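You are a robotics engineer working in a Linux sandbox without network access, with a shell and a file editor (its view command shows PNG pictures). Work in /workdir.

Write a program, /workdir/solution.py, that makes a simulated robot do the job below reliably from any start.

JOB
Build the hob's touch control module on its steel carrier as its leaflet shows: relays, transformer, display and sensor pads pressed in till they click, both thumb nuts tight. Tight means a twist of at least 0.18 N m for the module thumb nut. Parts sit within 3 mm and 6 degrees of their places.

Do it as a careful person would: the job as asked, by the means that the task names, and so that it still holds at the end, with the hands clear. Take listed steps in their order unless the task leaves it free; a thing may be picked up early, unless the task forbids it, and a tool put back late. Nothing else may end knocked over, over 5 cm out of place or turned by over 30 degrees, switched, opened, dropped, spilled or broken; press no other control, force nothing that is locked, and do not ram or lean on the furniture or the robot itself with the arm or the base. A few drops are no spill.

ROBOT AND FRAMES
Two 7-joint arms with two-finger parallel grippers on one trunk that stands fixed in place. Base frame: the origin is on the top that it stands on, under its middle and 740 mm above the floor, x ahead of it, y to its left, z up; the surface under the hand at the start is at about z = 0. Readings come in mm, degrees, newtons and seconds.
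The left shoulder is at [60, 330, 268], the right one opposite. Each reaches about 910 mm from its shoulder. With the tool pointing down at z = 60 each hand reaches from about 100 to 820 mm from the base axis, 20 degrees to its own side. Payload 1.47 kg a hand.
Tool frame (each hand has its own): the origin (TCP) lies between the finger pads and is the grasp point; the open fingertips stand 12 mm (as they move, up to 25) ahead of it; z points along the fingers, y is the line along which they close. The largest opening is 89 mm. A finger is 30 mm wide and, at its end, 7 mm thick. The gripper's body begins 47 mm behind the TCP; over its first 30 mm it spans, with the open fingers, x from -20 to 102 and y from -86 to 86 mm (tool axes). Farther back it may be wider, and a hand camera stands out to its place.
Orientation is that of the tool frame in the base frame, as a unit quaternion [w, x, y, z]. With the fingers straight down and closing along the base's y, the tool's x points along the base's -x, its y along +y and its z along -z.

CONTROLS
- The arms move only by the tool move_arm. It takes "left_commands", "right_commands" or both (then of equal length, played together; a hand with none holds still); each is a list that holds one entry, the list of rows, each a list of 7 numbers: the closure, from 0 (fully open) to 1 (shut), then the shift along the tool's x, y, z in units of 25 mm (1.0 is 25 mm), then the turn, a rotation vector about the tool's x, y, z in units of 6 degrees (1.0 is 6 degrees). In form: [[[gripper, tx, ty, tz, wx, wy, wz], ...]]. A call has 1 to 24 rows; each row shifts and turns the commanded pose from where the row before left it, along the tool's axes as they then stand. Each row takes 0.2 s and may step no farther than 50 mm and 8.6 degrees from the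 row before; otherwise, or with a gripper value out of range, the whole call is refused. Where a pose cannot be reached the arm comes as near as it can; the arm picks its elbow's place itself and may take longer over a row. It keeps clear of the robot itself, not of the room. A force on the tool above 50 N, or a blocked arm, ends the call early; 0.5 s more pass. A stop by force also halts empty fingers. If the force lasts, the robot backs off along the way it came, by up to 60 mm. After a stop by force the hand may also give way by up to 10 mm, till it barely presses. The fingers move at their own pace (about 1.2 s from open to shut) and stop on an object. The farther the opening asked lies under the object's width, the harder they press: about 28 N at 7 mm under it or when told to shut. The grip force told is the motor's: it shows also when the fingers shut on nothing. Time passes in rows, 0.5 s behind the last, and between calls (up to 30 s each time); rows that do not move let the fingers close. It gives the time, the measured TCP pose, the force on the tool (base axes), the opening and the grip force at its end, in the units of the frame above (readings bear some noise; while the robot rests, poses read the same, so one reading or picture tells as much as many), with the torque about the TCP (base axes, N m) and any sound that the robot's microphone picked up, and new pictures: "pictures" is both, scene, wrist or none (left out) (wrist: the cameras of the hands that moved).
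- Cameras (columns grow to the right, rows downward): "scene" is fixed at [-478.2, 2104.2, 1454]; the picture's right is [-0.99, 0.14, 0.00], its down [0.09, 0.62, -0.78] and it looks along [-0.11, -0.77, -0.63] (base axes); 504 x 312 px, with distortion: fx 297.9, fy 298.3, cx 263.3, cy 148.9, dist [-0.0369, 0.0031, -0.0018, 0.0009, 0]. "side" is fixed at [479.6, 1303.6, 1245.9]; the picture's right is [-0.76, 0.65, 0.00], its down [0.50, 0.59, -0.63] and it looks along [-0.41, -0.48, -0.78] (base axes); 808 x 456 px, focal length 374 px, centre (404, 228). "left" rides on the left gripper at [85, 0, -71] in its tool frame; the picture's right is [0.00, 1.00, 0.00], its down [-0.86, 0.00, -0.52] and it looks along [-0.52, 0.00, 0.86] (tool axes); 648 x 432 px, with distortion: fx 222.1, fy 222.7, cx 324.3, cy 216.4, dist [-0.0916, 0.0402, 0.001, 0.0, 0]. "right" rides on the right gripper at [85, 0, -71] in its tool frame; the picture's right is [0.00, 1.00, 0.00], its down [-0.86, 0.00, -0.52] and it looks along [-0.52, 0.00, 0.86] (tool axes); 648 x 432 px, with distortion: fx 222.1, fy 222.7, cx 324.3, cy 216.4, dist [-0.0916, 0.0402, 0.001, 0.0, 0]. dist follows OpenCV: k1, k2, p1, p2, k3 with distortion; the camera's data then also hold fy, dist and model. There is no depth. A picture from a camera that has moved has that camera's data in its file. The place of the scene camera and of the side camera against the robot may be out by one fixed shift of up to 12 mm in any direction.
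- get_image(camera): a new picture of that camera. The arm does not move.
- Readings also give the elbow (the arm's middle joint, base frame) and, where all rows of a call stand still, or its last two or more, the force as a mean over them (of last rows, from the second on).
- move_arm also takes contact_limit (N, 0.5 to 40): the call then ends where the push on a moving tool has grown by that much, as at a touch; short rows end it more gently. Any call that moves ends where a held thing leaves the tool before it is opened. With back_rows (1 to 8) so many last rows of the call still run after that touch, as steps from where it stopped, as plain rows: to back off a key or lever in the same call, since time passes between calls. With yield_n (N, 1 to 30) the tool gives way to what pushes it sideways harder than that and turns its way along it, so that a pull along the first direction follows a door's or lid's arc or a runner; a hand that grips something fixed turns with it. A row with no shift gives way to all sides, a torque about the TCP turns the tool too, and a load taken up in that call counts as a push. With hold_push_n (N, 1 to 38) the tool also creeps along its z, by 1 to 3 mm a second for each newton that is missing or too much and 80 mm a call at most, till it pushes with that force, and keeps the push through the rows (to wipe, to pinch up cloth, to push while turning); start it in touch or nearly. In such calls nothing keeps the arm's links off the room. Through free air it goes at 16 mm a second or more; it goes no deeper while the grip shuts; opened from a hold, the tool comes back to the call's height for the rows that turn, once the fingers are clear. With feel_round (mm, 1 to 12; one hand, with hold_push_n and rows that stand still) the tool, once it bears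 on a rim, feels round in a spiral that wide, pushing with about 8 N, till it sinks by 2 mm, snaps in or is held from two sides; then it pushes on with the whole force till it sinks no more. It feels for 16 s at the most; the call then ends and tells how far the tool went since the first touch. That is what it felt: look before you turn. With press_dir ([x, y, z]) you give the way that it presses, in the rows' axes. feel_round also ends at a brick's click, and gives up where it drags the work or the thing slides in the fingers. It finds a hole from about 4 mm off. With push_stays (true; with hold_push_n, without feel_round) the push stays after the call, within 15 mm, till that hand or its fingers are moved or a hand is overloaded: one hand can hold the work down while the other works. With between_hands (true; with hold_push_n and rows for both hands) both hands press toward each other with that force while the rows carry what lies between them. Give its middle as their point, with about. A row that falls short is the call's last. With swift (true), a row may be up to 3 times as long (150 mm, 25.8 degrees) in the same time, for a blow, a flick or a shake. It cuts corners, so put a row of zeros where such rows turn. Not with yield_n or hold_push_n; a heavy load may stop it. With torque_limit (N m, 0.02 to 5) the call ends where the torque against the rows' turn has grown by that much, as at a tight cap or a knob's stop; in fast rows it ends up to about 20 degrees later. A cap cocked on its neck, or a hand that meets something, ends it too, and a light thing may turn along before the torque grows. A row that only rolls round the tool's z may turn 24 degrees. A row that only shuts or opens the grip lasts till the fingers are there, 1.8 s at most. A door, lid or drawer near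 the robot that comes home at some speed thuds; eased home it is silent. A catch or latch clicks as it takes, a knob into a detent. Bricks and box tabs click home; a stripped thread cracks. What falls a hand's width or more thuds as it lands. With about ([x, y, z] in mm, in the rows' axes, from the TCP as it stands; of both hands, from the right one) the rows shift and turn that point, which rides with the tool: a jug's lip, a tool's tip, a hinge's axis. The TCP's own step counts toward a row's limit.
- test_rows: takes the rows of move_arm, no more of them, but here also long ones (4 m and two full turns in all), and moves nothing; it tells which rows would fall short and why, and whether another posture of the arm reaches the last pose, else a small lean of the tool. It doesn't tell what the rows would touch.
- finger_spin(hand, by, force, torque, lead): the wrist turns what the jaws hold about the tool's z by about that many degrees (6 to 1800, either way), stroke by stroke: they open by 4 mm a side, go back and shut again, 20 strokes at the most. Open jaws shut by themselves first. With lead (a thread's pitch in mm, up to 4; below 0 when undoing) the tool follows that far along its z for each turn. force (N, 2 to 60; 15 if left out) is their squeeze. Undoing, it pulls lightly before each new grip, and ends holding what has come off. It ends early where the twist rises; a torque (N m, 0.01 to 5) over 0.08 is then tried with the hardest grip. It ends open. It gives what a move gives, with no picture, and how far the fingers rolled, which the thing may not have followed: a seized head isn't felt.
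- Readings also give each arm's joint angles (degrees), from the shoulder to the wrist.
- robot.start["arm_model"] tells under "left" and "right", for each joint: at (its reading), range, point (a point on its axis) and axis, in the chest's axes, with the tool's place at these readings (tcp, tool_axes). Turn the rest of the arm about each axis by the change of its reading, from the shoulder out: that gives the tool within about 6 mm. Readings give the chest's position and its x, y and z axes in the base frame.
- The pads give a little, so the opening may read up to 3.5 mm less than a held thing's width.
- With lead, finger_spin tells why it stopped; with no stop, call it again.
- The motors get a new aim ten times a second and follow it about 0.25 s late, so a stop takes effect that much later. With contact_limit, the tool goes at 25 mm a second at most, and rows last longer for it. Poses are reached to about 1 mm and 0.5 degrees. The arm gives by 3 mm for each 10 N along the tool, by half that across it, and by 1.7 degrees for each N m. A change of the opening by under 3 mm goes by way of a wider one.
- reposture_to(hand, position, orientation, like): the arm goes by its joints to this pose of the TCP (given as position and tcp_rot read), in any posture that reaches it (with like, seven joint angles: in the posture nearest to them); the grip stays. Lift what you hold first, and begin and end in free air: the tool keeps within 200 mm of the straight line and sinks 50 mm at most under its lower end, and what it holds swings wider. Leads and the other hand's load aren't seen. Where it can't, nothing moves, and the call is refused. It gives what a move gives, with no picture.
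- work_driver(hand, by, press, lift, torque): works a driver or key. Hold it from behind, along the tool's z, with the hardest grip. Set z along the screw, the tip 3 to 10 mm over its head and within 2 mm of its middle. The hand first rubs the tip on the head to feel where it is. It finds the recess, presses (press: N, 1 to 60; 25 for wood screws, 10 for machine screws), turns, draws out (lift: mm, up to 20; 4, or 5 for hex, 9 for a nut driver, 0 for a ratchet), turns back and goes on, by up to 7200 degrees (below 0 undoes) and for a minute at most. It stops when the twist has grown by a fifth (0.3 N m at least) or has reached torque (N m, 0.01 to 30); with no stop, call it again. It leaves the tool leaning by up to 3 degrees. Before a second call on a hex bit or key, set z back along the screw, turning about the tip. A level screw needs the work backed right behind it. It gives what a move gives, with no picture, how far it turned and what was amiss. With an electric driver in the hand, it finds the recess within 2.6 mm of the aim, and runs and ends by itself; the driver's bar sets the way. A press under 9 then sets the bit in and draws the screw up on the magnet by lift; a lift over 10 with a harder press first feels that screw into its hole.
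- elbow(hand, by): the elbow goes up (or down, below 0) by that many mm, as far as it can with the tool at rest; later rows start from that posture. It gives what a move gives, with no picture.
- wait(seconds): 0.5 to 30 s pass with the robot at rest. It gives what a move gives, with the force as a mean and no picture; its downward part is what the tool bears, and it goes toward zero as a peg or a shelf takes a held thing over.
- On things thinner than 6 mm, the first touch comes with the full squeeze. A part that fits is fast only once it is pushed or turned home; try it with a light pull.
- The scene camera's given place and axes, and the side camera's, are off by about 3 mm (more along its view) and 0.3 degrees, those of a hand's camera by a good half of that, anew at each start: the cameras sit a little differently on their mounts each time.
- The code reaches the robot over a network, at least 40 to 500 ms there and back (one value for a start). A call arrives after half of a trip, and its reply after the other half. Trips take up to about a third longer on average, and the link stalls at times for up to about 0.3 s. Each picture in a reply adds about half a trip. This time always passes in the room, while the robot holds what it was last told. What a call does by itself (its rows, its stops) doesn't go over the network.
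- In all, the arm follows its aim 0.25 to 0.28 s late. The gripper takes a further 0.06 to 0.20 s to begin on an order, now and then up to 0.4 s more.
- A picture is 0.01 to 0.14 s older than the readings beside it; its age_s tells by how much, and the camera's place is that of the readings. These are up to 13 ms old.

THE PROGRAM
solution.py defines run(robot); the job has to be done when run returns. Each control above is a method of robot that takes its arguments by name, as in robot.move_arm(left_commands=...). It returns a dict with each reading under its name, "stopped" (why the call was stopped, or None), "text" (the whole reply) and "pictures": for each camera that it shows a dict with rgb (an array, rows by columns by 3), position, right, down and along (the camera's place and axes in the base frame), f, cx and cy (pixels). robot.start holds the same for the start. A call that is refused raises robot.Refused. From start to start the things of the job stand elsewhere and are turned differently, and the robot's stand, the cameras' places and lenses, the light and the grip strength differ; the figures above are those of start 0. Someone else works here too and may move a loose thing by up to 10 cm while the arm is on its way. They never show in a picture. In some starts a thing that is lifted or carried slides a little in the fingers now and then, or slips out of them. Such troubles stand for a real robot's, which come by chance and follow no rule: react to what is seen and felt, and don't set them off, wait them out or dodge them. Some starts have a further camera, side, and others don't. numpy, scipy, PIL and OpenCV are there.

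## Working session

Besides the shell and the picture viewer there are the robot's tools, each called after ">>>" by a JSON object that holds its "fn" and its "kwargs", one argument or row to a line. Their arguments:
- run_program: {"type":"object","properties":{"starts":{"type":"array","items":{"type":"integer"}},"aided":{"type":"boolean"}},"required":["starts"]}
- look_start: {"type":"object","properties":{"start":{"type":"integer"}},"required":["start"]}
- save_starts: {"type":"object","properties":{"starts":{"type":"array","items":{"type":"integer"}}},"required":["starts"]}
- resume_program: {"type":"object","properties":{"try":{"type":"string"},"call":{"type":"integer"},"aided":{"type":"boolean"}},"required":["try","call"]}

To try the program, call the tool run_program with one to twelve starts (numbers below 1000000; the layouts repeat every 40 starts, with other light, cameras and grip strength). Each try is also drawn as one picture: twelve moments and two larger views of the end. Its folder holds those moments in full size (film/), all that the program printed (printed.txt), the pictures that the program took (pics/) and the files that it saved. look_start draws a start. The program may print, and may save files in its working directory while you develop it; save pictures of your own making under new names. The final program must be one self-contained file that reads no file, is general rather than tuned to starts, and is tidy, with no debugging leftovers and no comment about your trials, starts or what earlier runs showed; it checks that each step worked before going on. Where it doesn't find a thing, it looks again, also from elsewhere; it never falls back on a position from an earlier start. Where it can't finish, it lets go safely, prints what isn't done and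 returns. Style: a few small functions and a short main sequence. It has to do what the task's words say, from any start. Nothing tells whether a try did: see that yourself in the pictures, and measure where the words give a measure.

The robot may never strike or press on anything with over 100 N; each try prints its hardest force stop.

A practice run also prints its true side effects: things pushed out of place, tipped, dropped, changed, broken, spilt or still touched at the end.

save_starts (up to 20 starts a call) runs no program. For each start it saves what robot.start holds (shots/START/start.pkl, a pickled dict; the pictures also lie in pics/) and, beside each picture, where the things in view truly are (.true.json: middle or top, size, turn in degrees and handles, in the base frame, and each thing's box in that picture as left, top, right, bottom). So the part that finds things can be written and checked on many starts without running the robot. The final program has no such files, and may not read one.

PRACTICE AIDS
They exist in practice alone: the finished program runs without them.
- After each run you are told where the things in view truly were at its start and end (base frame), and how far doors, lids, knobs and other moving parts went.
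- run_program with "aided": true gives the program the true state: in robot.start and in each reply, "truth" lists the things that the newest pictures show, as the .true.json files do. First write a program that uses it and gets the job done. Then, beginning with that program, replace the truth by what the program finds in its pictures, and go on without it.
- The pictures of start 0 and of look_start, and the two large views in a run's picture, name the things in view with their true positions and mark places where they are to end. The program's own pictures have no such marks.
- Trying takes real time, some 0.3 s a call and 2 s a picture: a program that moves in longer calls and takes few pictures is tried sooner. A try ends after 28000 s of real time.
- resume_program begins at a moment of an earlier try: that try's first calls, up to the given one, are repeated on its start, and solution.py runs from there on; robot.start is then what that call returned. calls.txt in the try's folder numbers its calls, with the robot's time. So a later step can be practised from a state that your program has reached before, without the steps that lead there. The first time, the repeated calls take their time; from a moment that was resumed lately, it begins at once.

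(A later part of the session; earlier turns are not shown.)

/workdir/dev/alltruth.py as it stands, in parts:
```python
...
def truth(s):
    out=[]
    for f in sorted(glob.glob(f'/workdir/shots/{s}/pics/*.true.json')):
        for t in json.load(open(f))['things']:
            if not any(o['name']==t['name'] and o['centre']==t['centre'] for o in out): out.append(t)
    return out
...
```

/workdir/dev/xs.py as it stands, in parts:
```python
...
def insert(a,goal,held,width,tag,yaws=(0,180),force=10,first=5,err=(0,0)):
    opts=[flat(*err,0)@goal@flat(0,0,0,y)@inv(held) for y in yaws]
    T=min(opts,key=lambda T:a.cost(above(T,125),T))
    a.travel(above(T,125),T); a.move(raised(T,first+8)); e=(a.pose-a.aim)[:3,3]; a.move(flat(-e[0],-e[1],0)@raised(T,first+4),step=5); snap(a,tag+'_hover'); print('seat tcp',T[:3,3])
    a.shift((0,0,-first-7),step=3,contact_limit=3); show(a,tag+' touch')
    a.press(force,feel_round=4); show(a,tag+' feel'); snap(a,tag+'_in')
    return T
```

```bash
cd /workdir; cat src/f_find.py src/g_cell.py
```

```text
# ---------------------------------------------------------------- finding things in pictures

def chart(low, high, z, cell):
    """A level grid of points."""
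    x, y = np.meshgrid(np.arange(low[0], high[0], cell), np.arange(low[1], high[1], cell), indexing="ij")
    return np.stack([x, y, np.full(x.shape, float(z))], -1)


def patches(mask):
    """The connected patches of a mask, the largest first."""
    labels = cv2.connectedComponents(mask.astype(np.uint8))[1]
    return [labels == label for label in np.argsort(-np.bincount(labels.ravel())[1:]) + 1]


def votes(views, masks, usable, points):
    """For each point, how many views show it within their mask, and how many show it at all."""
    return (sum(view.pick(mask & free, points) > .5 for view, mask, free in zip(views, masks, usable)),
            sum(view.pick(free, points) > .5 for view, free in zip(views, usable)))


def measure_room(views):
    points = chart((0, -900), (700, 400), 0, 3)
    wood = opened(votes(views, [view.where(is_wood) for view in views], [view.clear for view in views], points)[0], 5)
    return Room(np.percentile(np.where(wood, points[..., 1], 0).min(1)[wood.any(1)], 25),
                np.percentile(np.where(wood, points[..., 0], 0).max(0)[wood.any(0)], 60))


def facing(thing, eye):
    """How squarely the thing's marked face looks at the eye."""
    return thing.pose[:3, :3] @ thing.kind.mark[0] @ (eye - thing.middle) / norm(eye - thing.middle)


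def marked(views, thing):
    """How plainly the mark shows where it would be on the thing, from 0 to 1; None where no view can tell."""
    views = [view for view in views if thing.kind.mark and facing(thing, view.eye) > .45
             and view.shows(apply(thing.pose, [thing.kind.middle]))[0]]
    if not views:
        return None
    view = max(views, key=lambda view: facing(thing, view.eye) ** 2 / norm(view.eye - thing.middle))
    return np.clip(thing.kind.mark[1](lambda points: view.pick(view.tones, apply(thing.pose, [points]))[0]), 0, 1)


def belief(views, thing):
    reading = marked(views, thing)
    return .4 if reading is None else reading


def find_plate(views, kind, level, low, high):
    """A big flat thing that stands on that level, by the colour of its first solid; None if there is none."""
    (length, width, _), top = np.ptp(kind.solids[0], axis=0), kind.solids[0][:, 2].max()
    points, pattern = chart(low, high, level + top, 3), chart((-180, -180), (181, 181), 0, 3)
    coloured, seen = votes(views, [view.where(kind.colour) for view in views], [view.clear for view in views], points)
    share, options = (coloured / np.maximum(seen, 1)).astype(np.float32), []
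    for yaw in range(0, 180, 3):
        outside = (np.abs(apply(flat(0, 0, 0, -yaw), pattern)[..., :2]) - (length / 2, width / 2)).max(-1)
        inner, border = outside < 0, (outside > 0) & (outside < 12)
        match = cv2.filter2D(share, -1, inner / inner.sum() - .5 * border / border.sum(), borderType=cv2.BORDER_CONSTANT)
        options.append((match.max(), flat(*points.reshape(-1, 3)[match.argmax(), :2], level, yaw)))
    match, frame = max(options, key=lambda option: option[0])
    if match < .25:
        return None
    near = sorted(views, key=lambda view: norm(view.eye - frame[:3, 3]) / (view.shows(frame[None, :3, 3])[0] + .1))[:4]
    fits = [fit(near, Thing(kind, frame).turned(twin).pose, kind.outlines, (4, 4, 0, 0, 0, 2)) for twin in kind.twins]
    return Thing(kind, max(fits, key=lambda result: result[1] + belief(near, Thing(kind, result[0])))[0])


def tangents(view, mask, usable, middle):
    """Planes from the camera that touch the mask's patch at that point, as rows of outward normal and offset."""
    sight, pixel = (middle - view.eye) / norm(middle - view.eye), view.project(middle)
    ways = drum(2, 0) @ Rotation.align_vectors(sight, UP)[0].as_matrix().T
    window = usable & view.covered(pose(middle), [34 * ways], 1)
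    rims = cv2.findContours((mask & window).astype(np.uint8), cv2.RETR_EXTERNAL, cv2.CHAIN_APPROX_NONE)[0]
    rims = [rim[:, 0] for rim in rims if cv2.pointPolygonTest(rim, pixel.tolist(), True) > -4]
    if not rims:
        return np.zeros((0, 4))
    rim = np.vstack(rims)
    rays = view.rays(rim)
    slopes = rays @ ways.T / (rays @ sight)[:, None]
    normals = ways - slopes.max(0)[:, None] * sight
    normals /= norm(normals, axis=1, keepdims=True)
    columns, rows = rim[slopes.argmax(0)].T
    return np.c_[normals, normals @ view.eye][cv2.erode(window.astype(np.uint8), np.ones((5, 5)))[rows, columns] > 0]


def between_planes(kind, planes):
    """Guesses at how the part may lie so that it touches the planes: (mean miss, thing, whether it lies flat)."""
    normals, offsets, corners = planes[:, :3], planes[:, 3], kind.corners - kind.middle

    def room(turns):
        return offsets - (normals @ turns @ corners.T).max(-1)

    def misses(values):
        return np.r_[room(spin(values[3:]) @ turn) - normals @ values[:3], values[3:] / 10]

    def guess(place, turn, lies_flat):
        miss = np.sqrt(np.log1p((room(turn) - normals @ place) ** 2).mean())
        return miss, Thing(kind, pose(place, turn) @ pose(-kind.middle)), lies_flat

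    for lying in ((0, 0), (45, 0), (90, 0), (135, 0), (180, 0), (0, 90)):
        turns = spin(np.outer(np.arange(144) * 5, UP)) @ spin((*lying, 0))
        heights = np.repeat((0, MAT_TOP), 72) - (corners @ turns[0, 2]).min()
        left = room(turns) - np.outer(heights, normals[:, 2])
        places = left @ np.linalg.pinv(normals[:, :2]).T
        best = np.abs(left - places @ normals[:, :2].T).sum(1).argmin()
        place, turn = np.r_[places[best], heights[best]], turns[best]
        if sum(lying) % 90 == 0:
            yield guess(place, turn, True)
        values = least_squares(misses, np.r_[place, 0, 0, 0], loss="cauchy", x_scale=(1, 1, 1, 4, 4, 4), max_nfev=20).x
        yield guess(values[:3], spin(values[3:]) @ turn, False)


def identify(views, usable, cells):
    """Guesses at what stands on these points, and how; the best first."""
    middle, guesses = cells.mean(0), []
    near = sorted(zip(views, usable), key=lambda pair: norm(pair[0].eye - middle))
    near = [(view, free) for view, free in near if view.pick(free, cells[None]).mean() > .7][:5]
    blue, yellow = (np.mean([view.pick(view.where(test), cells[None]) for view, _ in near] or 0)
                    for test in (is_blue, is_yellow))
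    for kind in [RELAY] if blue > .3 else [NUT] if yellow > .8 else [NUT, TRANSFORMER] if yellow > .1 else [PAD, SPACER, DISPLAY]:
        planes = [tangents(view, view.foreground & view.where(kind.colour) | view.black & (kind in (TRANSFORMER, DISPLAY)),
                           free, middle) for view, free in near]
        if sum(len(some) > 8 for some in planes) >= 2:
            guesses += between_planes(kind, np.vstack(planes))
    return sorted(guesses, key=lambda guess: guess[0])


def find_parts(views, room, low, high, others, share):
    """For each small thing within the bounds, a list of guesses. It must show in that share of the views."""
    points, found = chart(low, high, MAT_TOP + 2.5, 1.5), []
    usable = [view.clear & (room.clearance(view.ground) > 3) & (view.ground[..., 0] > -55) for view in views]

    def explain(thing):
        for view, free in zip(views, usable):
            free &= ~view.covered(thing.pose, thing.solids, 2)

    def unexplained():
        taken, seen = votes(views, [view.foreground for view in views], usable, points)
        return [points[patch] for patch in patches(opened((taken >= 2) & (taken >= share * seen), 3))]

    for thing in others:
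        explain(thing)
    for _ in range(2):
        for cells in unexplained():
            guesses = identify(views, usable, cells) if 30 < len(cells) < 1500 else []
            if guesses and guesses[0][0] < 1.4:
                found.append(guesses)
                explain(guesses[0][1])
    return found + [[(0, Thing(Kind("something", [np.vstack([cells * (1, 1, 0), cells + (0, 0, 14)])]), pose()), False)]
                    for cells in unexplained() if len(cells) > 20]


def sharpen(views, guesses, neighbours):
    """Fits the guesses to the edges. Gives the best one, its share of fitting outline, and its lead over other ways of lying."""
    options = []
    for miss, thing, lies_flat in guesses:
        if miss < guesses[0][0] + .7:
            kind, slack = thing.kind, (1.5, 1.5, 0, 0, 0, 5) if lies_flat else (1.5, 1.5, 1.5, 6, 6, 6)
            thing = max((thing.turned(twin) for twin in kind.twins), key=lambda twin: belief(views, twin))
            frame, share = fit(views, thing.pose @ pose(kind.middle), [solid - kind.middle for solid in kind.outlines],
                               slack, (4, 3, 2, 1.5, 1.5), blockers=neighbours)
            thing = max((Thing(kind, frame @ pose(-kind.middle)).turned(twin) for twin in kind.twins),
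                        key=lambda twin: belief(views, twin))
            options.append((share + .08 * lies_flat + .12 * belief(views, thing), share, thing))
    score, share, best = max(options, key=lambda option: option[0])
    rivals = [other for other, _, thing in options
              if thing.kind is not best.kind or abs(abs(thing.pose[2, 2]) - abs(best.pose[2, 2])) > .2]
    return best, share, score - max(rivals, default=0)


# ---------------------------------------------------------------- looking around

def viewpoint(point, yaw, lean, height, slant):
    """The tool's pose at that height from which the camera sees the point at that angle from the vertical."""
    turn = pointing_down(yaw, lean)
    eye = turn @ CAMERA[:3, 3]
    back = (height + eye[2] - point[2]) * np.tan(np.radians(slant))
    return pose((*(point - spin((0, 0, yaw)) @ (back, 0, 0) - eye)[:2], height), turn)


def angle_between(a, b):
    return np.degrees(np.arccos(np.clip(a @ b / norm(a) / norm(b), -1, 1)))


class Cell:
    """The robot and what it knows of its table."""

    def __init__(self, robot):
        self.robot, self.reply = robot, robot.start
        self.arms = [Arm(self, name) for name in ("left", "right")]
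        self.room = measure_room([arm.view() for arm in self.arms])
        self.fixtures = [Thing(POLE, pose()), *(Thing(COLUMN, pose(arm.chain.base)) for arm in self.arms)]
        self.plates, self.parts, self.fitted = {}, [], []

    @property
    def module(self):
        carrier = self.plates[CARRIER]
        return [carrier, *(Thing(kind, carrier.pose @ seat) for kind, seat in self.fitted)]

    def furniture(self):
        return [*self.fixtures, *self.plates.values(), *(self.module[1:] if self.fitted else ())]

    def relief(self, margin, without=None):
        return Relief([thing for thing in self.furniture() + self.parts if thing is not without], margin)

    def viewpoints(self, point, yaws, styles, arms=None):
        """Feasible ways to look at a point, as (cost, arm, tool). A style is lean, height and slant."""
        relief, hand, options = self.relief(14), hand_points(WIDEST, 15), []
        for (rank, style), yaw in product(enumerate(styles), yaws):
            tool = viewpoint(point, yaw, *style)
            rise = max(0, 20 - relief.clearance(apply(tool, hand)))
            tool = viewpoint(point, yaw, style[0], style[1] + rise, style[2])
            eye = apply(tool, CAMERA[:3, 3])
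            if (rise < 70 and self.room.clearance(apply(tool, hand)).min() > 15
                    and not any(hidden(eye, thing.pose, thing.solids[1:], [point], -6) for thing in self.fixtures)):
                options += [(arm.cost(above(tool, WIDEST), tool) + rank + rise / 40, arm, tool) for arm in arms or self.arms]
        return [option for option in options if option[0] < np.inf]

    def look_from(self, options, count, views=(), point=None):
        """Adds views from the cheapest of the options; with a point, from all round it."""
        def drawback(option):
            cost, arm, tool = option
            way = None if point is None else (apply(tool, CAMERA[:3, 3]) - point)[:2]
            crowding = 0 if point is None else sum(
                max(angle - 130, 115 - angle) / 22 for angle in (angle_between(way, (view.eye - point)[:2]) for view in views))
            return cost + crowding + 1.5 * arm.parked

        views, options, count = list(views), list(options), count + len(views)
        while options and len(views) < count:
            _, arm, tool = options.pop(np.argmin([drawback(option) for option in options]))
            if arm.travel(above(tool, WIDEST), tool):
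                arm.move(tool)
                views.append(arm.look())
                arm.lift()
        return views

    def look_round(self, point, styles, arms=None, views=()):
        return self.look_from(self.viewpoints(point, range(0, 360, 30), styles, arms), 3, views, point)

    def overlook(self, lean=20):
        """Views of the whole table from above."""
        views = []
        for row, y in enumerate(np.linspace(430, self.room.wall + 170, int((260 - self.room.wall) / 220) + 2)):
            for x in (self.room.front - 140, 160)[::(-1) ** row]:
                arm = self.arms[y < -20]
                views = self.look_from(self.viewpoints(np.array((x, y, 0)), range(0, 360, 45), [(lean, 215, 10)], [arm]), 1, views)
        return views

    def survey(self):
        """Finds everything on the table, and learns how each hand's camera sits."""
        low, high = (-50, self.room.wall), (self.room.front, 700)
        for lean in (20, 5, 30):
            views = self.overlook(lean)
            for kind, level in ((CARRIER, 0), (MAT, 0), (POWER_BOARD, RACK_TOP), (TOUCH_BOARD, RACK_TOP)):
                self.plates[kind] = self.plates.get(kind) or find_plate(views, kind, level, low, high)
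            self.plates = {kind: plate for kind, plate in self.plates.items() if plate}
            if {CARRIER, POWER_BOARD, TOUCH_BOARD} <= set(self.plates):
                break
        else:
            raise Trouble("the carrier or a board is not to be seen")
        first, second = self.plates[POWER_BOARD].pose, self.plates[TOUCH_BOARD].pose
        self.plates[RACK] = Thing(RACK, flat(*(first + second)[:2, 3] / 2, 0, yaw_of(first)))
        carrier = self.plates[CARRIER]
        for arm in self.arms[::-1]:
            close = self.look_round(carrier.middle, [(-10, 140, 35), (10, 160, 20)], [arm])
            carrier.pose, share = fit(close, carrier.pose, CARRIER.outlines, (4, 4, 0, 0, 0, 2), (6, 4, 2.5, 1.5, 1.5), calibrate=True)
            print("calibrated", arm.name, arm.mount, share)
        self.parts = [guesses[0][1] for guesses in find_parts(views, self.room, low, high, self.furniture(), .75)]
        return views

    def examine(self, point):
        """Looks closely at what is there and at its neighbours. Gives the part nearest to the point, if any."""
        point, views = np.r_[point[:2], 12], []
        for _ in range(2):
            views = self.look_round(point, [(-10, 62, 35), (0, 110, 20)], views=views)
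            found = find_parts(views, self.room, point - 70, point + 70, self.furniture(), .8)
            found.sort(key=lambda guesses: norm(guesses[0][1].middle - point))
            near = [guesses[0][1] for guesses in found if norm(guesses[0][1].middle - point) < 55]
            self.parts = near + [part for part in self.parts if norm(part.middle - point) > 45
                                 and all(norm(part.middle - other.middle) > 15 for other in near)]
            self.last = views, found
            if not near or norm(near[0].middle - point) > 20 or near[0].kind.name == "something":
                return None
            part, share, lead = sharpen(views, found[0], near[1:])
            print("examined", part.kind.name, part.middle.round(1), round(tilt_of(part.pose)), round(share, 2), round(lead, 2))
            self.parts[0] = part
            if share > .55 and lead > .08:
                break
        self.parts[0] = self.which_way_up(part, views)
        return self.parts[0]

    def which_way_up(self, part, views):
        """The twin of the part that bears its mark. Takes further views of faces that may hold it."""
        twins = [part.turned(twin) for twin in part.kind.twins]
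        for twin in twins * bool(part.kind.mark):
            face = twin.pose[:3, :3] @ twin.kind.mark[0]
            if max(marked(views, other) or 0 for other in twins) < 1 and abs(face[2]) < .6 and all(
                    facing(twin, view.eye) < .7 for view in views):
                yaws = np.degrees(np.arctan2(-face[1], -face[0])) + np.array([0, -20, 20])
                views += self.look_from(self.viewpoints(twin.middle, yaws, [(-20, 55, 55), (-10, 62, 42)]), 1)
        print("marks", [marked(views, twin) for twin in twins], len(views))
        return max(twins, key=lambda twin: belief(views, twin) + .05 * twin.pose[2, 2])
```

```bash
cd /workdir; cat dev/x.py dev/xs.py dev/collect.py dev/alltruth.py; cat /tmp/s.py; ls runs shots | head -100; cat solution.py
```

```text
"""experiment support on top of the real core"""
import sys,pickle,glob,os,time
for _f in sorted(glob.glob('/workdir/src/[a-z]_*.py')):
    exec(compile(open(_f).read(),_f,'exec'),globals())
np.set_printoptions(precision=2,suppress=True,linewidth=160)
def desc(T): return np.r_[T[:3,3],Rotation.from_matrix(T[:3,:3]).as_euler('xyz',degrees=True)]
class XCell:
    def __init__(s,robot,wall=-490,front=528):
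        s.robot=robot; s.reply=robot.start; s.room=Room(wall,front)
        if 'arm_model' not in robot.start:
            st=pickle.load(open('/workdir/shots/0/start.pkl','rb')); robot.start['arm_model']=st['arm_model']; robot.start['chest position']=st['chest position']
        s.arms=[Arm(s,'left'),Arm(s,'right')]; s.left,s.right=s.arms
        for a in s.arms: a.grip=0. if a.gap>85 else (1. if a.read('grasp_force')>3 else 1-a.gap/89)
def show(a,tag=''):
    r=a.cell.reply; h=a.name
    known=('t:','left_','right_','chest','left joints','right joints')
    print(tag,r['t'],np.array(r[h+'_position']),'F',r[h+'_wrist_force'],'T',r[h+'_torque'],'gap',r[h+'_finger_gap'],r[h+'_grasp_force'],[l[:150] for l in r['text'].split('\n') if not l.startswith(known)])
def snap(a,name):
    v=a.look(); a.cell.truth=a.cell.reply.get('truth'); save(v,name,a.cell.truth); return v
def save(v,name,truth=None):
    d=dict(v.__dict__); d['image']=v.image.astype(np.uint8); d['truth']=truth; pickle.dump(d,open(f'{name}.pk','wb'))
def load(f,mount=None):
    d=pickle.load(open(f,'rb')); v=View.__new__(View); v.__dict__.update(d); v.image=v.image.astype(np.float32)
    if mount is not None: v.mount=mount
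    return v
def tr(c,n): print('   truth',[(t['centre'],t['yaw'],t['tilt'],t['foot_top_z']) for t in c.truth if n in t['name']])
def picture(v,centre=None,half=60,s=4,gain=1.,outl=()):
    im=np.clip(255*(v.image[...,::-1]/255)**(1/gain),0,255).astype(np.uint8)
    im=cv2.resize(im,None,fx=s,fy=s,interpolation=cv2.INTER_CUBIC)
    for T,sol,col in outl:
        for u in v.project(apply(T,v.outline(T,sol)[0])): cv2.circle(im,tuple(np.round((u+.5)*s-.5).astype(int)),1,col,-1)
    if centre is None: return im
    u=v.project(np.array(centre,float)) if len(centre)==3 else np.array(centre)
    return cv2.getRectSubPix(im,(int(2*half*s),int(2*half*s)),tuple(float(x) for x in (u+.5)*s))
def grid(ims,cols,out='/workdir/pics/a.png'):
    ims=list(ims)
    while len(ims)%cols: ims.append(ims[0]*0)
    cv2.imwrite(out,np.vstack([np.hstack(ims[i:i+cols]) for i in range(0,len(ims),cols)]))
from x import *
RINGS=[drum(15,0,(x,0,0)) for x in (-104,104)]
PLATE=box((240,56,4),(0,0,-4))
MODEL={'power':[PLATE]+RINGS+[box((20.6,26.6,3),(x,0,0)) for x in (-75,-45,-15,15)]+[box((36.6,32.6,3),(60,0,0))],
 'touch':[PLATE]+RINGS+[drum(21,0,(x,0,0)) for x in (-70,-35,70)]+[box((44.6,22.6,3),(18,0,0))],
 'carrier':[box((269,89.5,0),(0,0,12)),box((249.5,67.3,3),(0,0,12)),box((69.5,12,12),(-70,-38,12))]+[drum(5.8,14,(x,0,60)) for x in (-104,104)],
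 'relay':[box((16,22,20))],'pad':[drum(16,15)],'spacer':[drum(15,30),drum(7,0,(0,0,30))],
 'display':[box((37.5,15.4,0),(0,0,14))],'transformer':[box((31.5,27.5,6)),box((31.5,10.3,18),(0,0,6)),box((18,25.2,12),(0,0,8.4))],'nut':[drum(26.3,9,(0,0,5)),drum(6.5,0,(0,0,14))]}
M0=pickle.load(open('/workdir/runs/010_start0/state.pkl','rb'))[0]
M0['left']=np.array([0,0,1.,0,0,0])
def cell(robot):
    c=XCell(robot)
    for a in c.arms: a.mount[:]=M0[a.name]
    return c
def above(T,z=None):
    low=apply(T,hand_points(40,100))[:,2].min()
    return raised(T,max(20,(z or 110)-low))
def down(a,T):
    a.move(raised(T,12)); e=(a.pose-a.aim)[:3,3]; 
    a.move(flat(-e[0],-e[1],0)@T,step=6,contact_limit=6)
def take(a,T,width,tag=''):
    a.jaws(width+14); a.travel(above(T),T); down(a,T); a.jaws(0); show(a,'grip '+tag); P=a.pose; a.move(above(T,125)); return P
def put(a,T,width,tag=''):
    a.travel(above(T,125),T); a.move(raised(T,10)); a.move(raised(T,-4),step=4,contact_limit=2); show(a,'put '+tag); a.jaws(width+14); a.move(above(T))
def close_looks(a,p,tag,yaws=(19,139,259),lean=-5,d=170):
    vs=[]
    for k,yaw in enumerate(yaws):
        Rt=pointing_down(yaw,lean); cam=pose((0,0,0),Rt)@CAMERA
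        pos=np.array(p)-cam[:3,2]*d-cam[:3,3]; pos[2]=max(pos[2],112)
        try: a.travel(pose(pos,Rt)); vs.append(snap(a,f'{tag}{k}'))
        except Trouble as e: print(tag,yaw,e)
    return vs
def insert(a,goal,held,width,tag,yaws=(0,180),force=10,first=5,err=(0,0)):
    opts=[flat(*err,0)@goal@flat(0,0,0,y)@inv(held) for y in yaws]
    T=min(opts,key=lambda T:a.cost(above(T,125),T))
    a.travel(above(T,125),T); a.move(raised(T,first+8)); e=(a.pose-a.aim)[:3,3]; a.move(flat(-e[0],-e[1],0)@raised(T,first+4),step=5); snap(a,tag+'_hover'); print('seat tcp',T[:3,3])
    a.shift((0,0,-first-7),step=3,contact_limit=3); show(a,tag+' touch')
    a.press(force,feel_round=4); show(a,tag+' feel'); snap(a,tag+'_in')
    return T
from room import *
def viewpoint(point, yaw, lean, height, slant):
    turn = pointing_down(yaw, lean)
    eye = turn @ CAMERA[:3, 3]
    back = (height + eye[2] - point[2]) * np.tan(np.radians(slant))
    place = np.array(point, float) - spin((0, 0, yaw)) @ (back, 0, 0) - eye
    return pose((*place[:2], height), turn)
def survey(c):
    vs=[]
    n=int((430-c.room.wall-170)/220)+2
    for k,y in enumerate(np.linspace(430,c.room.wall+170,n)):
        for x in ((140,c.room.front-140) if k%2 else (c.room.front-140,140)):
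            a=c.left if y>-20 else c.right
            opts=[(a.cost(T),T) for T in (viewpoint((x,y,0),yaw,20,215,10) for yaw in range(0,360,45))]
            cost,T=min(opts,key=lambda o:o[0])
            if cost==np.inf: print('no survey view',x,y); continue
            try: a.travel(T)
            except Trouble as e: print(e); continue
            v=a.look(); v.hand=a.name; v.alltruth=c.reply.get('truth'); vs.append(v)
    return vs
def circle(c,point,arms,height=112):
    best=None
    for a in arms:
        tools={yaw:viewpoint(point,yaw,-10,height,35) for yaw in range(0,360,30)}
        costs={yaw:a.cost(T) for yaw,T in tools.items()}
        for yaws in combinations(tools,3):
            gaps=np.diff(yaws+(yaws[0]+360,))
            score=sum(costs[y] for y in yaws)/3+np.abs(gaps-120).sum()/40
            if best is None or score<best[0]: best=(score,a,[tools[y] for y in yaws],yaws)
    score,a,tools,yaws=best
    print('circle',np.round(point),a.name,yaws,round(score,1))
    if score==np.inf: return []
    tools.sort(key=lambda T:a.plan(T)[0][1][6])
    if a.joints[6]>0: tools.reverse()
    vs=[]
    for T in tools:
        try: a.travel(T)
        except Trouble as e: print(e); continue
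        v=a.look(); v.hand=a.name; v.alltruth=c.reply.get('truth'); vs.append(v)
    return vs
def pack(v):
    d={k:x for k,x in v.__dict__.items() if k not in('tones','clear')}; d['image']=v.image.astype(np.uint8); return d
def unpack(d):
    v=View.__new__(View); v.__dict__.update(d); v.image=v.image.astype(np.float32); return v
def run(robot):
    t0=time.time()
    r=measure_room([startview(robot.start,h) for h in('left','right')])
    c=XCell(robot,r.wall,r.front); print(r)
    data={'room':(r.wall,r.front)}
    try:
        vs=survey(c); data['survey']=[pack(v) for v in vs]; print('survey',len(vs),c.reply['t'],time.time()-t0)
        things=[]
        for v in vs:
            for t in v.alltruth:
                if not any(o['name']==t['name'] and norm(np.subtract(o['centre'],t['centre']))<8 for o in things): things.append(t)
        data['things']=things
        car=next(t for t in things if 'carrier' in t['name'])
        for a in (c.left,c.right): data['carrier_'+a.name]=[pack(v) for v in circle(c,(*car['centre'][:2],15),[a],150)]
        parts=[t for t in things if t['name'].split()[-1] in('relay','pad','nut','spacer','display','transformer')]
        print(len(parts),'parts'); data['parts']=[]
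        for t in sorted(parts,key=lambda t:t['centre'][1]):
            p=np.array([*t['centre'][:2],10])+np.r_[np.random.normal(size=2)*2,0]
            near=norm(p[:2]-(60,-330))<200 or p[1]>100
            data['parts'].append((t,[pack(v) for v in circle(c,p,c.arms if near else [c.right])]))
    finally:
        pickle.dump(data,open('data.pk','wb')); print('done',c.reply['t'],time.time()-t0,time.process_time())
import json,glob,pickle,sys
def truth(s):
    out=[]
    for f in sorted(glob.glob(f'/workdir/shots/{s}/pics/*.true.json')):
        for t in json.load(open(f))['things']:
            if not any(o['name']==t['name'] and o['centre']==t['centre'] for o in out): out.append(t)
    return out
if __name__=='__main__':
    from collections import defaultdict
    by=defaultdict(list)
    for s in range(40):
        T=truth(s)
        for t in T: by[t['name']].append((s,t))
    for n,l in by.items():
        print(n,len(l),l[0][1]['size'])
        if n in sys.argv[1:]:
            for s,t in l: print('  ',s,t['centre'],t['yaw'],t['tilt'],t['foot_top_z'],t['size'])
import sys; sys.path.insert(0,'/workdir/dev')
from x import *
from collect import unpack
def unpack(d):
    v=View.__new__(View); v.__dict__.update(d); v.image=v.image.astype(np.float32); return v
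for f in sorted(glob.glob('runs/028_start*/data.pk')):
    d=pickle.load(open(f,'rb')); M={h:np.zeros(6) for h in('left','right')}
    def views(l):
        o=[unpack(v) for v in l]
        for v in o: v.mount=M[v.hand]
        return o
    vs=views(d['survey']); room=Room(*d['room']); low,high=(-50,room.wall),(room.front,700); P={}
    for kind,level in ((CARRIER,0),(MAT,0),(POWER_BOARD,24),(TOUCH_BOARD,24)):
        t0=time.time(); P[kind]=p=find_plate(vs,kind,level,low,high); print(kind.name,desc(p.pose),marked(vs,p),[(t['centre'],t['yaw']) for t in d['things'] if kind.name in t['name']],round(time.time()-t0,1))
    for h in M:
        P[CARRIER].pose,q=fit(views(d['carrier_'+h]),P[CARRIER].pose,CARRIER.outlines,(4,4,0,0,0,2),(6,4,2.5,1.5,1.5),calibrate=True); print(h,M[h],desc(P[CARRIER].pose),q)
    a,b=P[POWER_BOARD].pose,P[TOUCH_BOARD].pose
    furn=[*P.values(),Thing(RACK,flat(*(a+b)[:2,3]/2,0,yaw_of(a))),Thing(POLE,pose()),Thing(COLUMN,flat(60,330,0)),Thing(COLUMN,flat(60,-330,0))]
    furn.remove(P[MAT])
    t0=time.time(); found=find_parts(vs,room,low,high,furn,.75); print(time.time()-t0)
    for g in found:
        th=g[0][1]; t=min(d['things'],key=lambda t:norm(t['centre']-th.middle)); print('  ',th.kind.name,th.middle.round(),round(g[0][0],2),'|',t['name'],round(norm(t['centre']-th.middle),1))
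runs:
002_start1
004_start0
005_start0
006_start0
007_start0
008_start0
009_start0
010_start0
011_start0
012_start0
013_start0
014_start0
015_start0
016_start0
017_start0
018_start0
019_start0
020_start0
021_start0
022_start0
023_start0
024_start0
025_start0
026_start0
027_start0
028_start23
028_start28
028_start36

shots:
0
1
10
11
12
13
14
15
16
17
18
19
2
20
21
22
23
24
25
26
27
28
29
3
30
31
32
33
34
35
36
37
38
39
4
5
6
7
8
9
import sys; sys.path.insert(0,'/workdir/dev')
from collect import run
```

View /workdir/start0/pics/000_side.png

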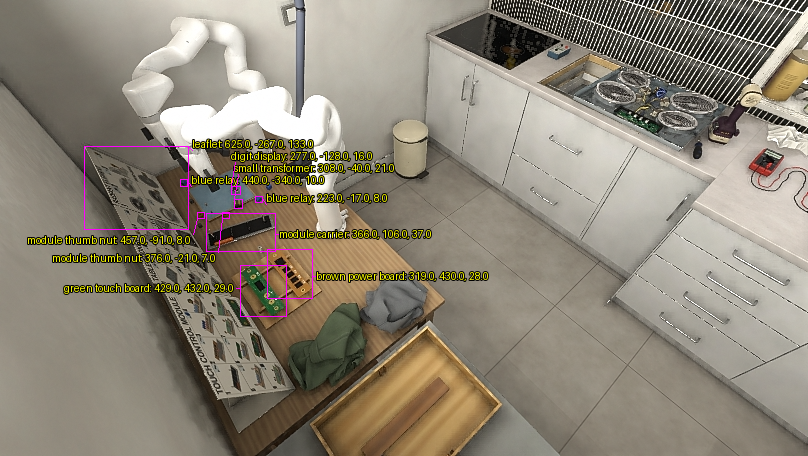

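```bash
cd /workdir; ls runs/016_start0 runs/025_start0 runs/027_start0 runs/028_start23; ls /tmp/*.py; cat dev/exp.py; for r in 012 016 ; do echo == $r; cat runs/${r}_start0/printed.txt | cut -c1-220 | head -60; done
```

```text
runs/016_start0:
calls.txt
film
film.png
green_done.pk
green_held.pk
green_hover.pk
green_in.pk
green_in2.pk
pics
printed.txt
solution.py
spacer-104_hover.pk
spacer-104_in.pk
spacer104_hover.pk
spacer104_in.pk
spacer_down-104.pk
spacer_down104.pk
spacer_held-104.pk
spacer_held104.pk

runs/025_start0:
calls.txt
film
film.png
nut_spin.pk
nut_spin2.pk
pics
printed.txt
solution.py

runs/027_start0:
calls.txt
disp_done.pk
disp_held.pk
disp_hover.pk
disp_in.pk
disp_touch.pk
film
film.png
green0.pk
green1.pk
green2.pk
pad0_0.pk
pad0_1.pk
pad0_2.pk
pad0_held.pk
pad1_0.pk
pad1_1.pk
pad1_2.pk
pad1_done.pk
pad1_held.pk
pad1_hover.pk
pad1_in.pk
pad1_touch.pk
pad2_0.pk
pad2_1.pk
pad2_2.pk
pad2_done.pk
pad2_held.pk
pad2_hover.pk
pad2_in.pk
pad2_touch.pk
pics
printed.txt
solution.py

runs/028_start23:
calls.txt
data.pk
film
film.png
pics
printed.txt
solution.py
/tmp/s.py
/tmp/v.py
from base import *
def calib(b,h,T,model,yaws,z=115):
    vs=[]
    for yaw in yaws:
        R=tool(yaw,15)
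        if b.go(h,np.array([*T[:2,3],z])-R[:,0]*[35,35,0],R): vs.append(b.snap(h))
    T,q=fit(vs,T,MODEL[model],(5,5,2,.1,.1,3),mount=b.mount[h],reaches=(6,4,2.5,1.5,1.5)); print('calib',desc(T),q,b.mount[h]); return T
def pick(b,h,kind,c,yaw,width,up,tyaw):
    R=tool(tyaw); T=frame(c,rz(yaw))
    z=c[2]+up+tip(width)
    b.jaw(h,width+16)
    b.go(h,[c[0],c[1],115],R,low=[c[0],c[1],z]); b.move(h,[c[0],c[1],z+30]); v=b.snap(h)
    T,q=fit([v],T,MODEL[kind],(3,3,.01,.01,.01,3)); print(kind,desc(T),q)
    p=np.r_[T[:2,3],z]; b.move(h,p); b.fine(h,p,tol=.6,n=2)
    b.jaw(h,0); b.show(h,'grip'); v=b.snap(h,kind+'_grip')
    T,q=fit([v],T,MODEL[kind],(3,3,.01,.01,.01,3)); H=np.linalg.inv(v.tool)@T; print('  in hand',desc(H),q)
    b.move(h,[c[0],c[1],125]); b.snap(h,kind+'_lift')
    return H
def park(b,h):
    b.go(h,[260,480,300] if h=='left' else [380,-300,330],tool(180))
== 012
feel 127.6 [408.5  93.6  58.5] F [-1.2, -0.7, 0.2] T [0.01, 0.02, 0.02] gap 21.7 28.0 ['the right tool went since the first touch: [2.9, -2.2, -3.7]', 'heard: snap', 'stopped in row 4 (right hand): it sank and bears agai
[('blue relay', [179.0, -171.0, 10.0], -115.0, 0, [0.0, 20.0]), ('blue relay', [409.0, 94.0, 37.0], 165.0, 0, [27.0, 47.0]), ('blue relay', [223.0, -17.0, 8.0], -161.0, 90, [0.0, 16.0]), ('blue relay', [150.0, -53.0, 10.
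push15 130.4 [408.8  94.7  58.6] F [-5.5, -4.9, 15.2] T [-0.2, 0.18, 0.0] gap 21.7 27.9 []
[('blue relay', [179.0, -171.0, 10.0], -115.0, 0, [0.0, 20.0]), ('blue relay', [410.0, 95.0, 37.0], 165.0, 0, [27.0, 47.0]), ('blue relay', [223.0, -17.0, 8.0], -161.0, 90, [0.0, 16.0]), ('blue relay', [150.0, -53.0, 10.
push20 133.2 [408.9  94.8  58.6] F [-6.5, -7.9, 20.9] T [-0.28, 0.24, 0.01] gap 21.7 27.6 []
[('blue relay', [179.0, -171.0, 10.0], -115.0, 0, [0.0, 20.0]), ('blue relay', [410.0, 95.0, 37.0], 165.0, 0, [27.0, 47.0]), ('blue relay', [223.0, -17.0, 8.0], -161.0, 90, [0.0, 16.0]), ('blue relay', [150.0, -53.0, 10.
push25 136.0 [408.9  94.8  58.6] F [-7.8, -10.0, 24.3] T [-0.34, 0.27, -0.03] gap 21.7 28.6 []
[('blue relay', [179.0, -171.0, 10.0], -115.0, 0, [0.0, 20.0]), ('blue relay', [410.0, 95.0, 37.0], 165.0, 0, [27.0, 47.0]), ('blue relay', [223.0, -17.0, 8.0], -161.0, 90, [0.0, 16.0]), ('blue relay', [150.0, -53.0, 10.
push30 138.8 [409.   94.9  58.5] F [-10.4, -12.0, 30.0] T [-0.39, 0.25, 0.03] gap 21.7 28.1 []
[('blue relay', [179.0, -171.0, 10.0], -115.0, 0, [0.0, 20.0]), ('blue relay', [410.0, 95.0, 37.0], 165.0, 0, [27.0, 47.0]), ('blue relay', [223.0, -17.0, 8.0], -161.0, 90, [0.0, 16.0]), ('blue relay', [150.0, -53.0, 10.
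== 016
grip spacer 297.1 [ 303.4 -292.    39.9] F [0.6, 0.5, 0.2] T [-0.01, 0.03, -0.01] gap 14.4 28.1 []
seat tcp [465.78  82.31 109.9 ]
spacer-104 touch 307.6 [466.2  82.7 113.7] F [-0.3, 0.0, 0.6] T [-0.01, -0.02, -0.03] gap 14.4 28.1 ["stopped in row 4 (right hand): the force on the tool changed by as much as was asked; the commanded pose now lies on t
spacer-104 feel 317.3 [466.6  78.   66.8] F [0.0, -1.0, 0.7] T [-0.01, 0.01, 0.0] gap 14.1 28.3 ['the right tool went since the first touch: [0.6, -4.4, -46.8]', 'stopped in row 4 (right hand): it sank and bears again, o
   truth [([347.0, 254.0, 15.0], 169.0, 0, [0.0, 30.0]), ([466.0, 78.0, 42.0], 71.0, 2, [27.0, 58.0])]
down 319.5 [466.7  78.1  66.8] F [0.0, 0.0, 3.4] T [-0.02, 0.0, 0.0] gap 14.1 27.9 []
   truth [([347.0, 254.0, 15.0], 169.0, 0, [0.0, 30.0]), ([466.0, 78.0, 42.0], 71.0, 2, [27.0, 58.0])]
   truth [([365.0, 106.0, 37.0], 164.0, 0, [0.0, 74.0])]
grip spacer 333.2 [345.9 252.9  38.6] F [-0.2, 0.4, 0.3] T [-0.03, 0.03, -0.02] gap 14.8 27.7 []
seat tcp [262.89 137.11 108.6 ]
spacer104 touch 342.7 [263.5 136.8 112.7] F [0.8, 0.3, 0.1] T [-0.01, -0.04, -0.01] gap 14.8 27.9 ["stopped in row 3 (left hand): the force on the tool changed by as much as was asked; the commanded pose now lies on the 
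spacer104 feel 357.3 [264.8 137.   65.6] F [0.1, -2.5, 1.6] T [0.05, 0.02, -0.02] gap 14.8 27.4 ['the left tool went since the first touch: [0.7, 0.8, 0.0]', 'stopped in row 4 (left hand): it sank and bears again, or is 
   truth [([265.0, 136.0, 42.0], 92.0, 0, [27.0, 57.0]), ([466.0, 78.0, 42.0], 70.0, 0, [27.0, 57.0])]
down 359.3 [265.3 136.9  65.6] F [-0.7, -0.1, 2.8] T [0.0, 0.02, 0.0] gap 14.8 27.7 []
   truth [([265.0, 136.0, 42.0], 92.0, 0, [27.0, 57.0]), ([466.0, 78.0, 42.0], 70.0, 0, [27.0, 57.0])]
   truth [([365.0, 106.0, 37.0], 164.0, 0, [0.0, 74.0])]
grip green 371.9 [429.4 432.5  41.5] F [0.2, -0.1, 0.3] T [-0.02, -0.04, 0.01] gap 55.8 27.1 []
[  0.2   -0.2   13.84 179.75   0.1   -0.04] 0.9887640449438202
seat tcp [365.54 106.2   87.84]
green touch 382.7 [365.6 106.   85.8] F [0.5, -0.7, -0.7] T [-0.02, 0.01, -0.03] gap 55.8 26.9 []
green feel 400.5 [363.8 110.1  73.4] F [4.0, 0.0, 5.8] T [0.08, 0.15, -0.67] gap 55.8 27.3 ['the left tool went since the first touch: [-2.4, 4.6, -1.2]']
   truth [([363.0, 110.0, 62.0], 165.0, 0, [57.0, 67.0])]
more 402.9 [363.8 110.1  73.4] F [1.4, 0.0, 9.0] T [0.04, 0.01, -0.54] gap 55.8 27.7 []
   truth [([363.0, 110.0, 62.0], 165.0, 0, [57.0, 67.0])]
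   truth [([364.0, 110.0, 37.0], 164.0, 0, [0.0, 74.0])]
   truth [([363.0, 110.0, 62.0], 165.0, 0, [57.0, 67.0])]
```

```bash
cd /workdir; cat > /tmp/lay.py <<'E'
import sys; sys.path.insert(0,'/workdir/dev')
from alltruth import truth
import numpy as np
for s in range(40):
    T=truth(s); o=[]
    for t in T:
        n=t['name'].split()[-1]
        if n in('relay','pad','nut','spacer','display','transformer'):
            o.append(f"{n[:3]}{t['tilt']:.0f}" if t['tilt']>4 else n[0])
    print(s,len(o),' '.join(sorted(o)))
print(T[0])
E
python /tmp/lay.py
```

```text
0 12 d n nut12 p p p r r rel90 s s tra10
1 13 d n n p p p r r r r s spa90 t
2 13 d n nut12 p p pad136 r r r rel90 s s t
3 11 d n n p r r r r s s tra14
4 12 d n p p p r r r rel90 s s t
5 13 d n n p pad88 pad93 r r r r s s t
6 11 d n n p p p r r s s t
7 13 d n n p p p r r r r s s t
8 13 dis22 n n p p p r r rel90 rel90 s s tra21
9 12 d n n p p r r r r s s t
10 13 dis10 n n p p p r r r r s s t
11 10 d n p p p r r s s t
12 13 d n n p p p r r r r s spa90 t
13 10 d nut90 p p pad93 r r r s t
14 13 d n n p p p r r r rel90 s s t
15 12 d n n p pad180 r r r r s spa90 t
16 12 d n n p p r r rel29 rel90 s spa90 t
17 13 d n n p p p r r r r s spa90 t
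18 10 d nut41 nut47 p p r r r s s
19 11 d nut41 p p pad93 r r r s s t
20 13 d n n p p p r r r r s s t
21 13 d n n p p p r r r r s s t
22 11 dis10 n p p pad10 r r r r s t
23 13 dis18 n nut41 p p pad180 r r r r s s t
24 10 n p p r r r r s s t
25 13 d n nut46 p p pad10 r r r r s s t
26 11 n n p pad180 r r r rel10 s s t
27 13 d n n p pad180 pad88 r r r rel90 s s t
28 13 d n nut180 p pad90 pad93 r r r r s s t
29 11 d p p p r r r rel90 s s t
30 13 d n n p p p r r r rel90 s s t
31 13 d n n p p p r r r r s s t
32 13 d n nut11 p p p r r r rel90 s spa90 t
33 11 d n n p p pad93 r r rel90 s t
34 11 dis16 n p p r r rel90 rel90 s spa90 t
35 11 d n n p p p r r rel90 s t
36 13 dis90 n n p p pad90 r r rel90 rel90 s s t
37 12 d n p p pad93 r r r r s spa90 t
38 13 d n n p p p r r r rel90 s s t
39 13 d n n p p pad90 r r r rel90 s s t
{'name': 'module carrier', 'centre': [261.0, -76.0, 37.0], 'size': [270.0, 90.0, 74.0], 'yaw': 177.0, 'tilt': 0, 'foot_top_z': [0.0, 74.0], 'box': [240, -41, 339, 109]}
```

```bash
cd /workdir; for r in 016 025 027; do echo == $r; cat runs/${r}_start0/solution.py | head -70; done; grep -l -i "lean\|65" runs/*/solution.py
```

```text
== 016
import sys; sys.path.insert(0,'/workdir/dev')
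from xs import *
def run(robot):
    c=cell(robot); L,R=c.arms
    C=flat(365.3,106,0,164.2)
    for a,p,x,yaw,err in ((R,(302,-295),-104,180,(1.5,1.5)),(L,(347,254),104,180,(-1,2))):
        T=flat(*p,0,yaw); g=pose((0,0,14+fingertip(15)),pointing_down(0)); P=take(a,T@g,15,'spacer'); snap(a,f'spacer_held{x}'); held=inv(P)@T
        G=insert(a,C@flat(x,0,70),held,15,f'spacer{x}',yaws=range(0,360,60),force=5,first=4,err=err); tr(c,'spacer')
        a.move(pose(np.r_[a.aim[:2,3],G[2,3]-44],a.aim[:3,:3]),step=5,contact_limit=8); show(a,'down'); snap(a,f'spacer_down{x}'); tr(c,'spacer'); tr(c,'carrier')
        a.jaws(30); a.shift((0,0,80))
    T=flat(429,432,28,-89); g=pose((0,0,-7+fingertip(56)),pointing_down(0))
    o=min((T@flat(0,0,0,y)@g for y in (0,180)),key=lambda t:L.plan(t)[1])
    P=take(L,o,56,'green'); v=snap(L,'green_held'); held=inv(P)@T
    T2,q=fit([v],v.tool@held,MODEL['touch'],(2,2,2,1,1,1)); held=inv(v.tool)@T2; print(desc(held),q)
    G=insert(L,C@flat(0,0,74),held,56,'green',yaws=(0,),force=8,first=4); tr(c,'green t')
    L.press(8); show(L,'more'); snap(L,'green_in2'); tr(c,'green t'); tr(c,'carrier')
    L.jaws(70); L.shift((0,0,80)); snap(L,'green_done'); tr(c,'green t')
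== 025
import sys; sys.path.insert(0,'/workdir/dev')
from xs import *
def run(robot):
    c=cell(robot); L,R=c.arms
    a=R
    t=time.time()
    c.reply=robot.finger_spin(hand=a.name,by=1800,force=15,torque=0.25,lead=1.0); show(a,'spin'); print(time.time()-t,a.joints); print(c.reply['text'][:1500]); print([k for k in c.reply])
    a.aim=a.pose; a.grip=1-a.gap/89; snap(a,'nut_spin'); tr(c,'nut'); tr(c,'carrier')
    t=time.time()
    c.reply=robot.finger_spin(hand=a.name,by=360,force=15,torque=0.25,lead=1.0); show(a,'spin'); print(time.time()-t,a.joints); print(c.reply['text'][:1500])
    a.aim=a.pose; a.grip=1-a.gap/89; snap(a,'nut_spin2'); tr(c,'nut'); tr(c,'carrier')
== 027
import sys; sys.path.insert(0,'/workdir/dev')
from xs import *
def ins(a,goal,held,tag,first,err=(0,0),yaws=(0,180)):
    opts=[flat(*err,0)@goal@flat(0,0,0,y)@inv(held) for y in yaws]
    T=min(opts,key=lambda T:a.cost(above(T,125),T))
    a.travel(above(T,125),T); a.move(raised(T,first+8)); e=(a.pose-a.aim)[:3,3]; a.move(flat(-e[0],-e[1],0)@raised(T,first+4),step=5); snap(a,tag+'_hover'); print('seat tcp',T[:3,3],a.pose[:3,3])
    a.shift((0,0,-first-7),step=3,contact_limit=3); show(a,tag+' touch'); snap(a,tag+'_touch'); tr(a.cell,tag[:3])
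    for f in (6,9,12,15,19,24):
        r=a.press(f); show(a,f'{tag} press {f}')
        if 'snap' in r['text']: break
    snap(a,tag+'_in'); tr(a.cell,tag[:3])
def run(robot):
    c=cell(robot); L,R=c.arms
    a=R
    a.shift((0,0,50))
    C=flat(363.3,108,0,164.2)
    T=flat(277.09,-127.82,9,-79.09)
    g=min((pose((0,0,3+fingertip(18)),pointing_down(y)) for y in (0,180)),key=lambda g:a.cost(T@g))
    P=take(a,T@g,18,'disp'); held=inv(P)@T; v=snap(a,'disp_held')
    ins(a,C@flat(18,0,60),held,'disp',5); a.jaws(32); a.shift((0,0,40)); snap(a,'disp_done'); tr(c,'display')
    vs=close_looks(a,(363,108,60),'green',(0,90,180),d=200); G,q=fit(vs,C@flat(0,0,60),MODEL['touch'],(2,2,1,.1,.1,1)); print(desc(G),q); G[2,3]=60
    for k,(p,x) in enumerate((((485,-36),70),((459,-202),-35),((188,4),-70))):
        vs=close_looks(a,(*p,8),f'pad{k}_',(90,180,270))
        p=min((t['centre'][:2] for t in c.truth if 'pad' in t['name']),key=lambda q:norm(np.subtract(q,p)))
        T,q=fit(vs,flat(*p,0,0),MODEL['pad'],(4,4,1,.1,.1,.1),reaches=(6,4,2,1.5)); print(desc(T),q); T[2,3]=0
        g=min((pose((0,0,2+fingertip(16)),pointing_down(y)) for y in range(0,360,30)),key=lambda g:a.cost(T@g))
        P=take(a,T@g,16,'pad'); held=inv(P)@T; v=snap(a,f'pad{k}_held')
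        if a.gap<5: continue
        T2,q=fit([v],v.tool@held,MODEL['pad'],(2,2,.1,.1,.1,.1)); print(desc(held),desc(inv(v.tool)@T2),q); held[1,3]=0
        ins(a,G@flat(x,0,0),inv(pose((0,0,0),pointing_down(0)))@flat(*(pose((0,0,0),pointing_down(0))@held)[:3,3]),f'pad{k}',9,err=(k*.7,0),yaws=(90,270)); a.jaws(30); a.shift((0,0,40)); snap(a,f'pad{k}_done'); tr(c,'pad')
runs/007_start0/solution.py
runs/009_start0/solution.py
runs/014_start0/solution.py
runs/015_start0/solution.py
runs/016_start0/solution.py
runs/019_start0/solution.py
runs/023_start0/solution.py
runs/024_start0/solution.py
```

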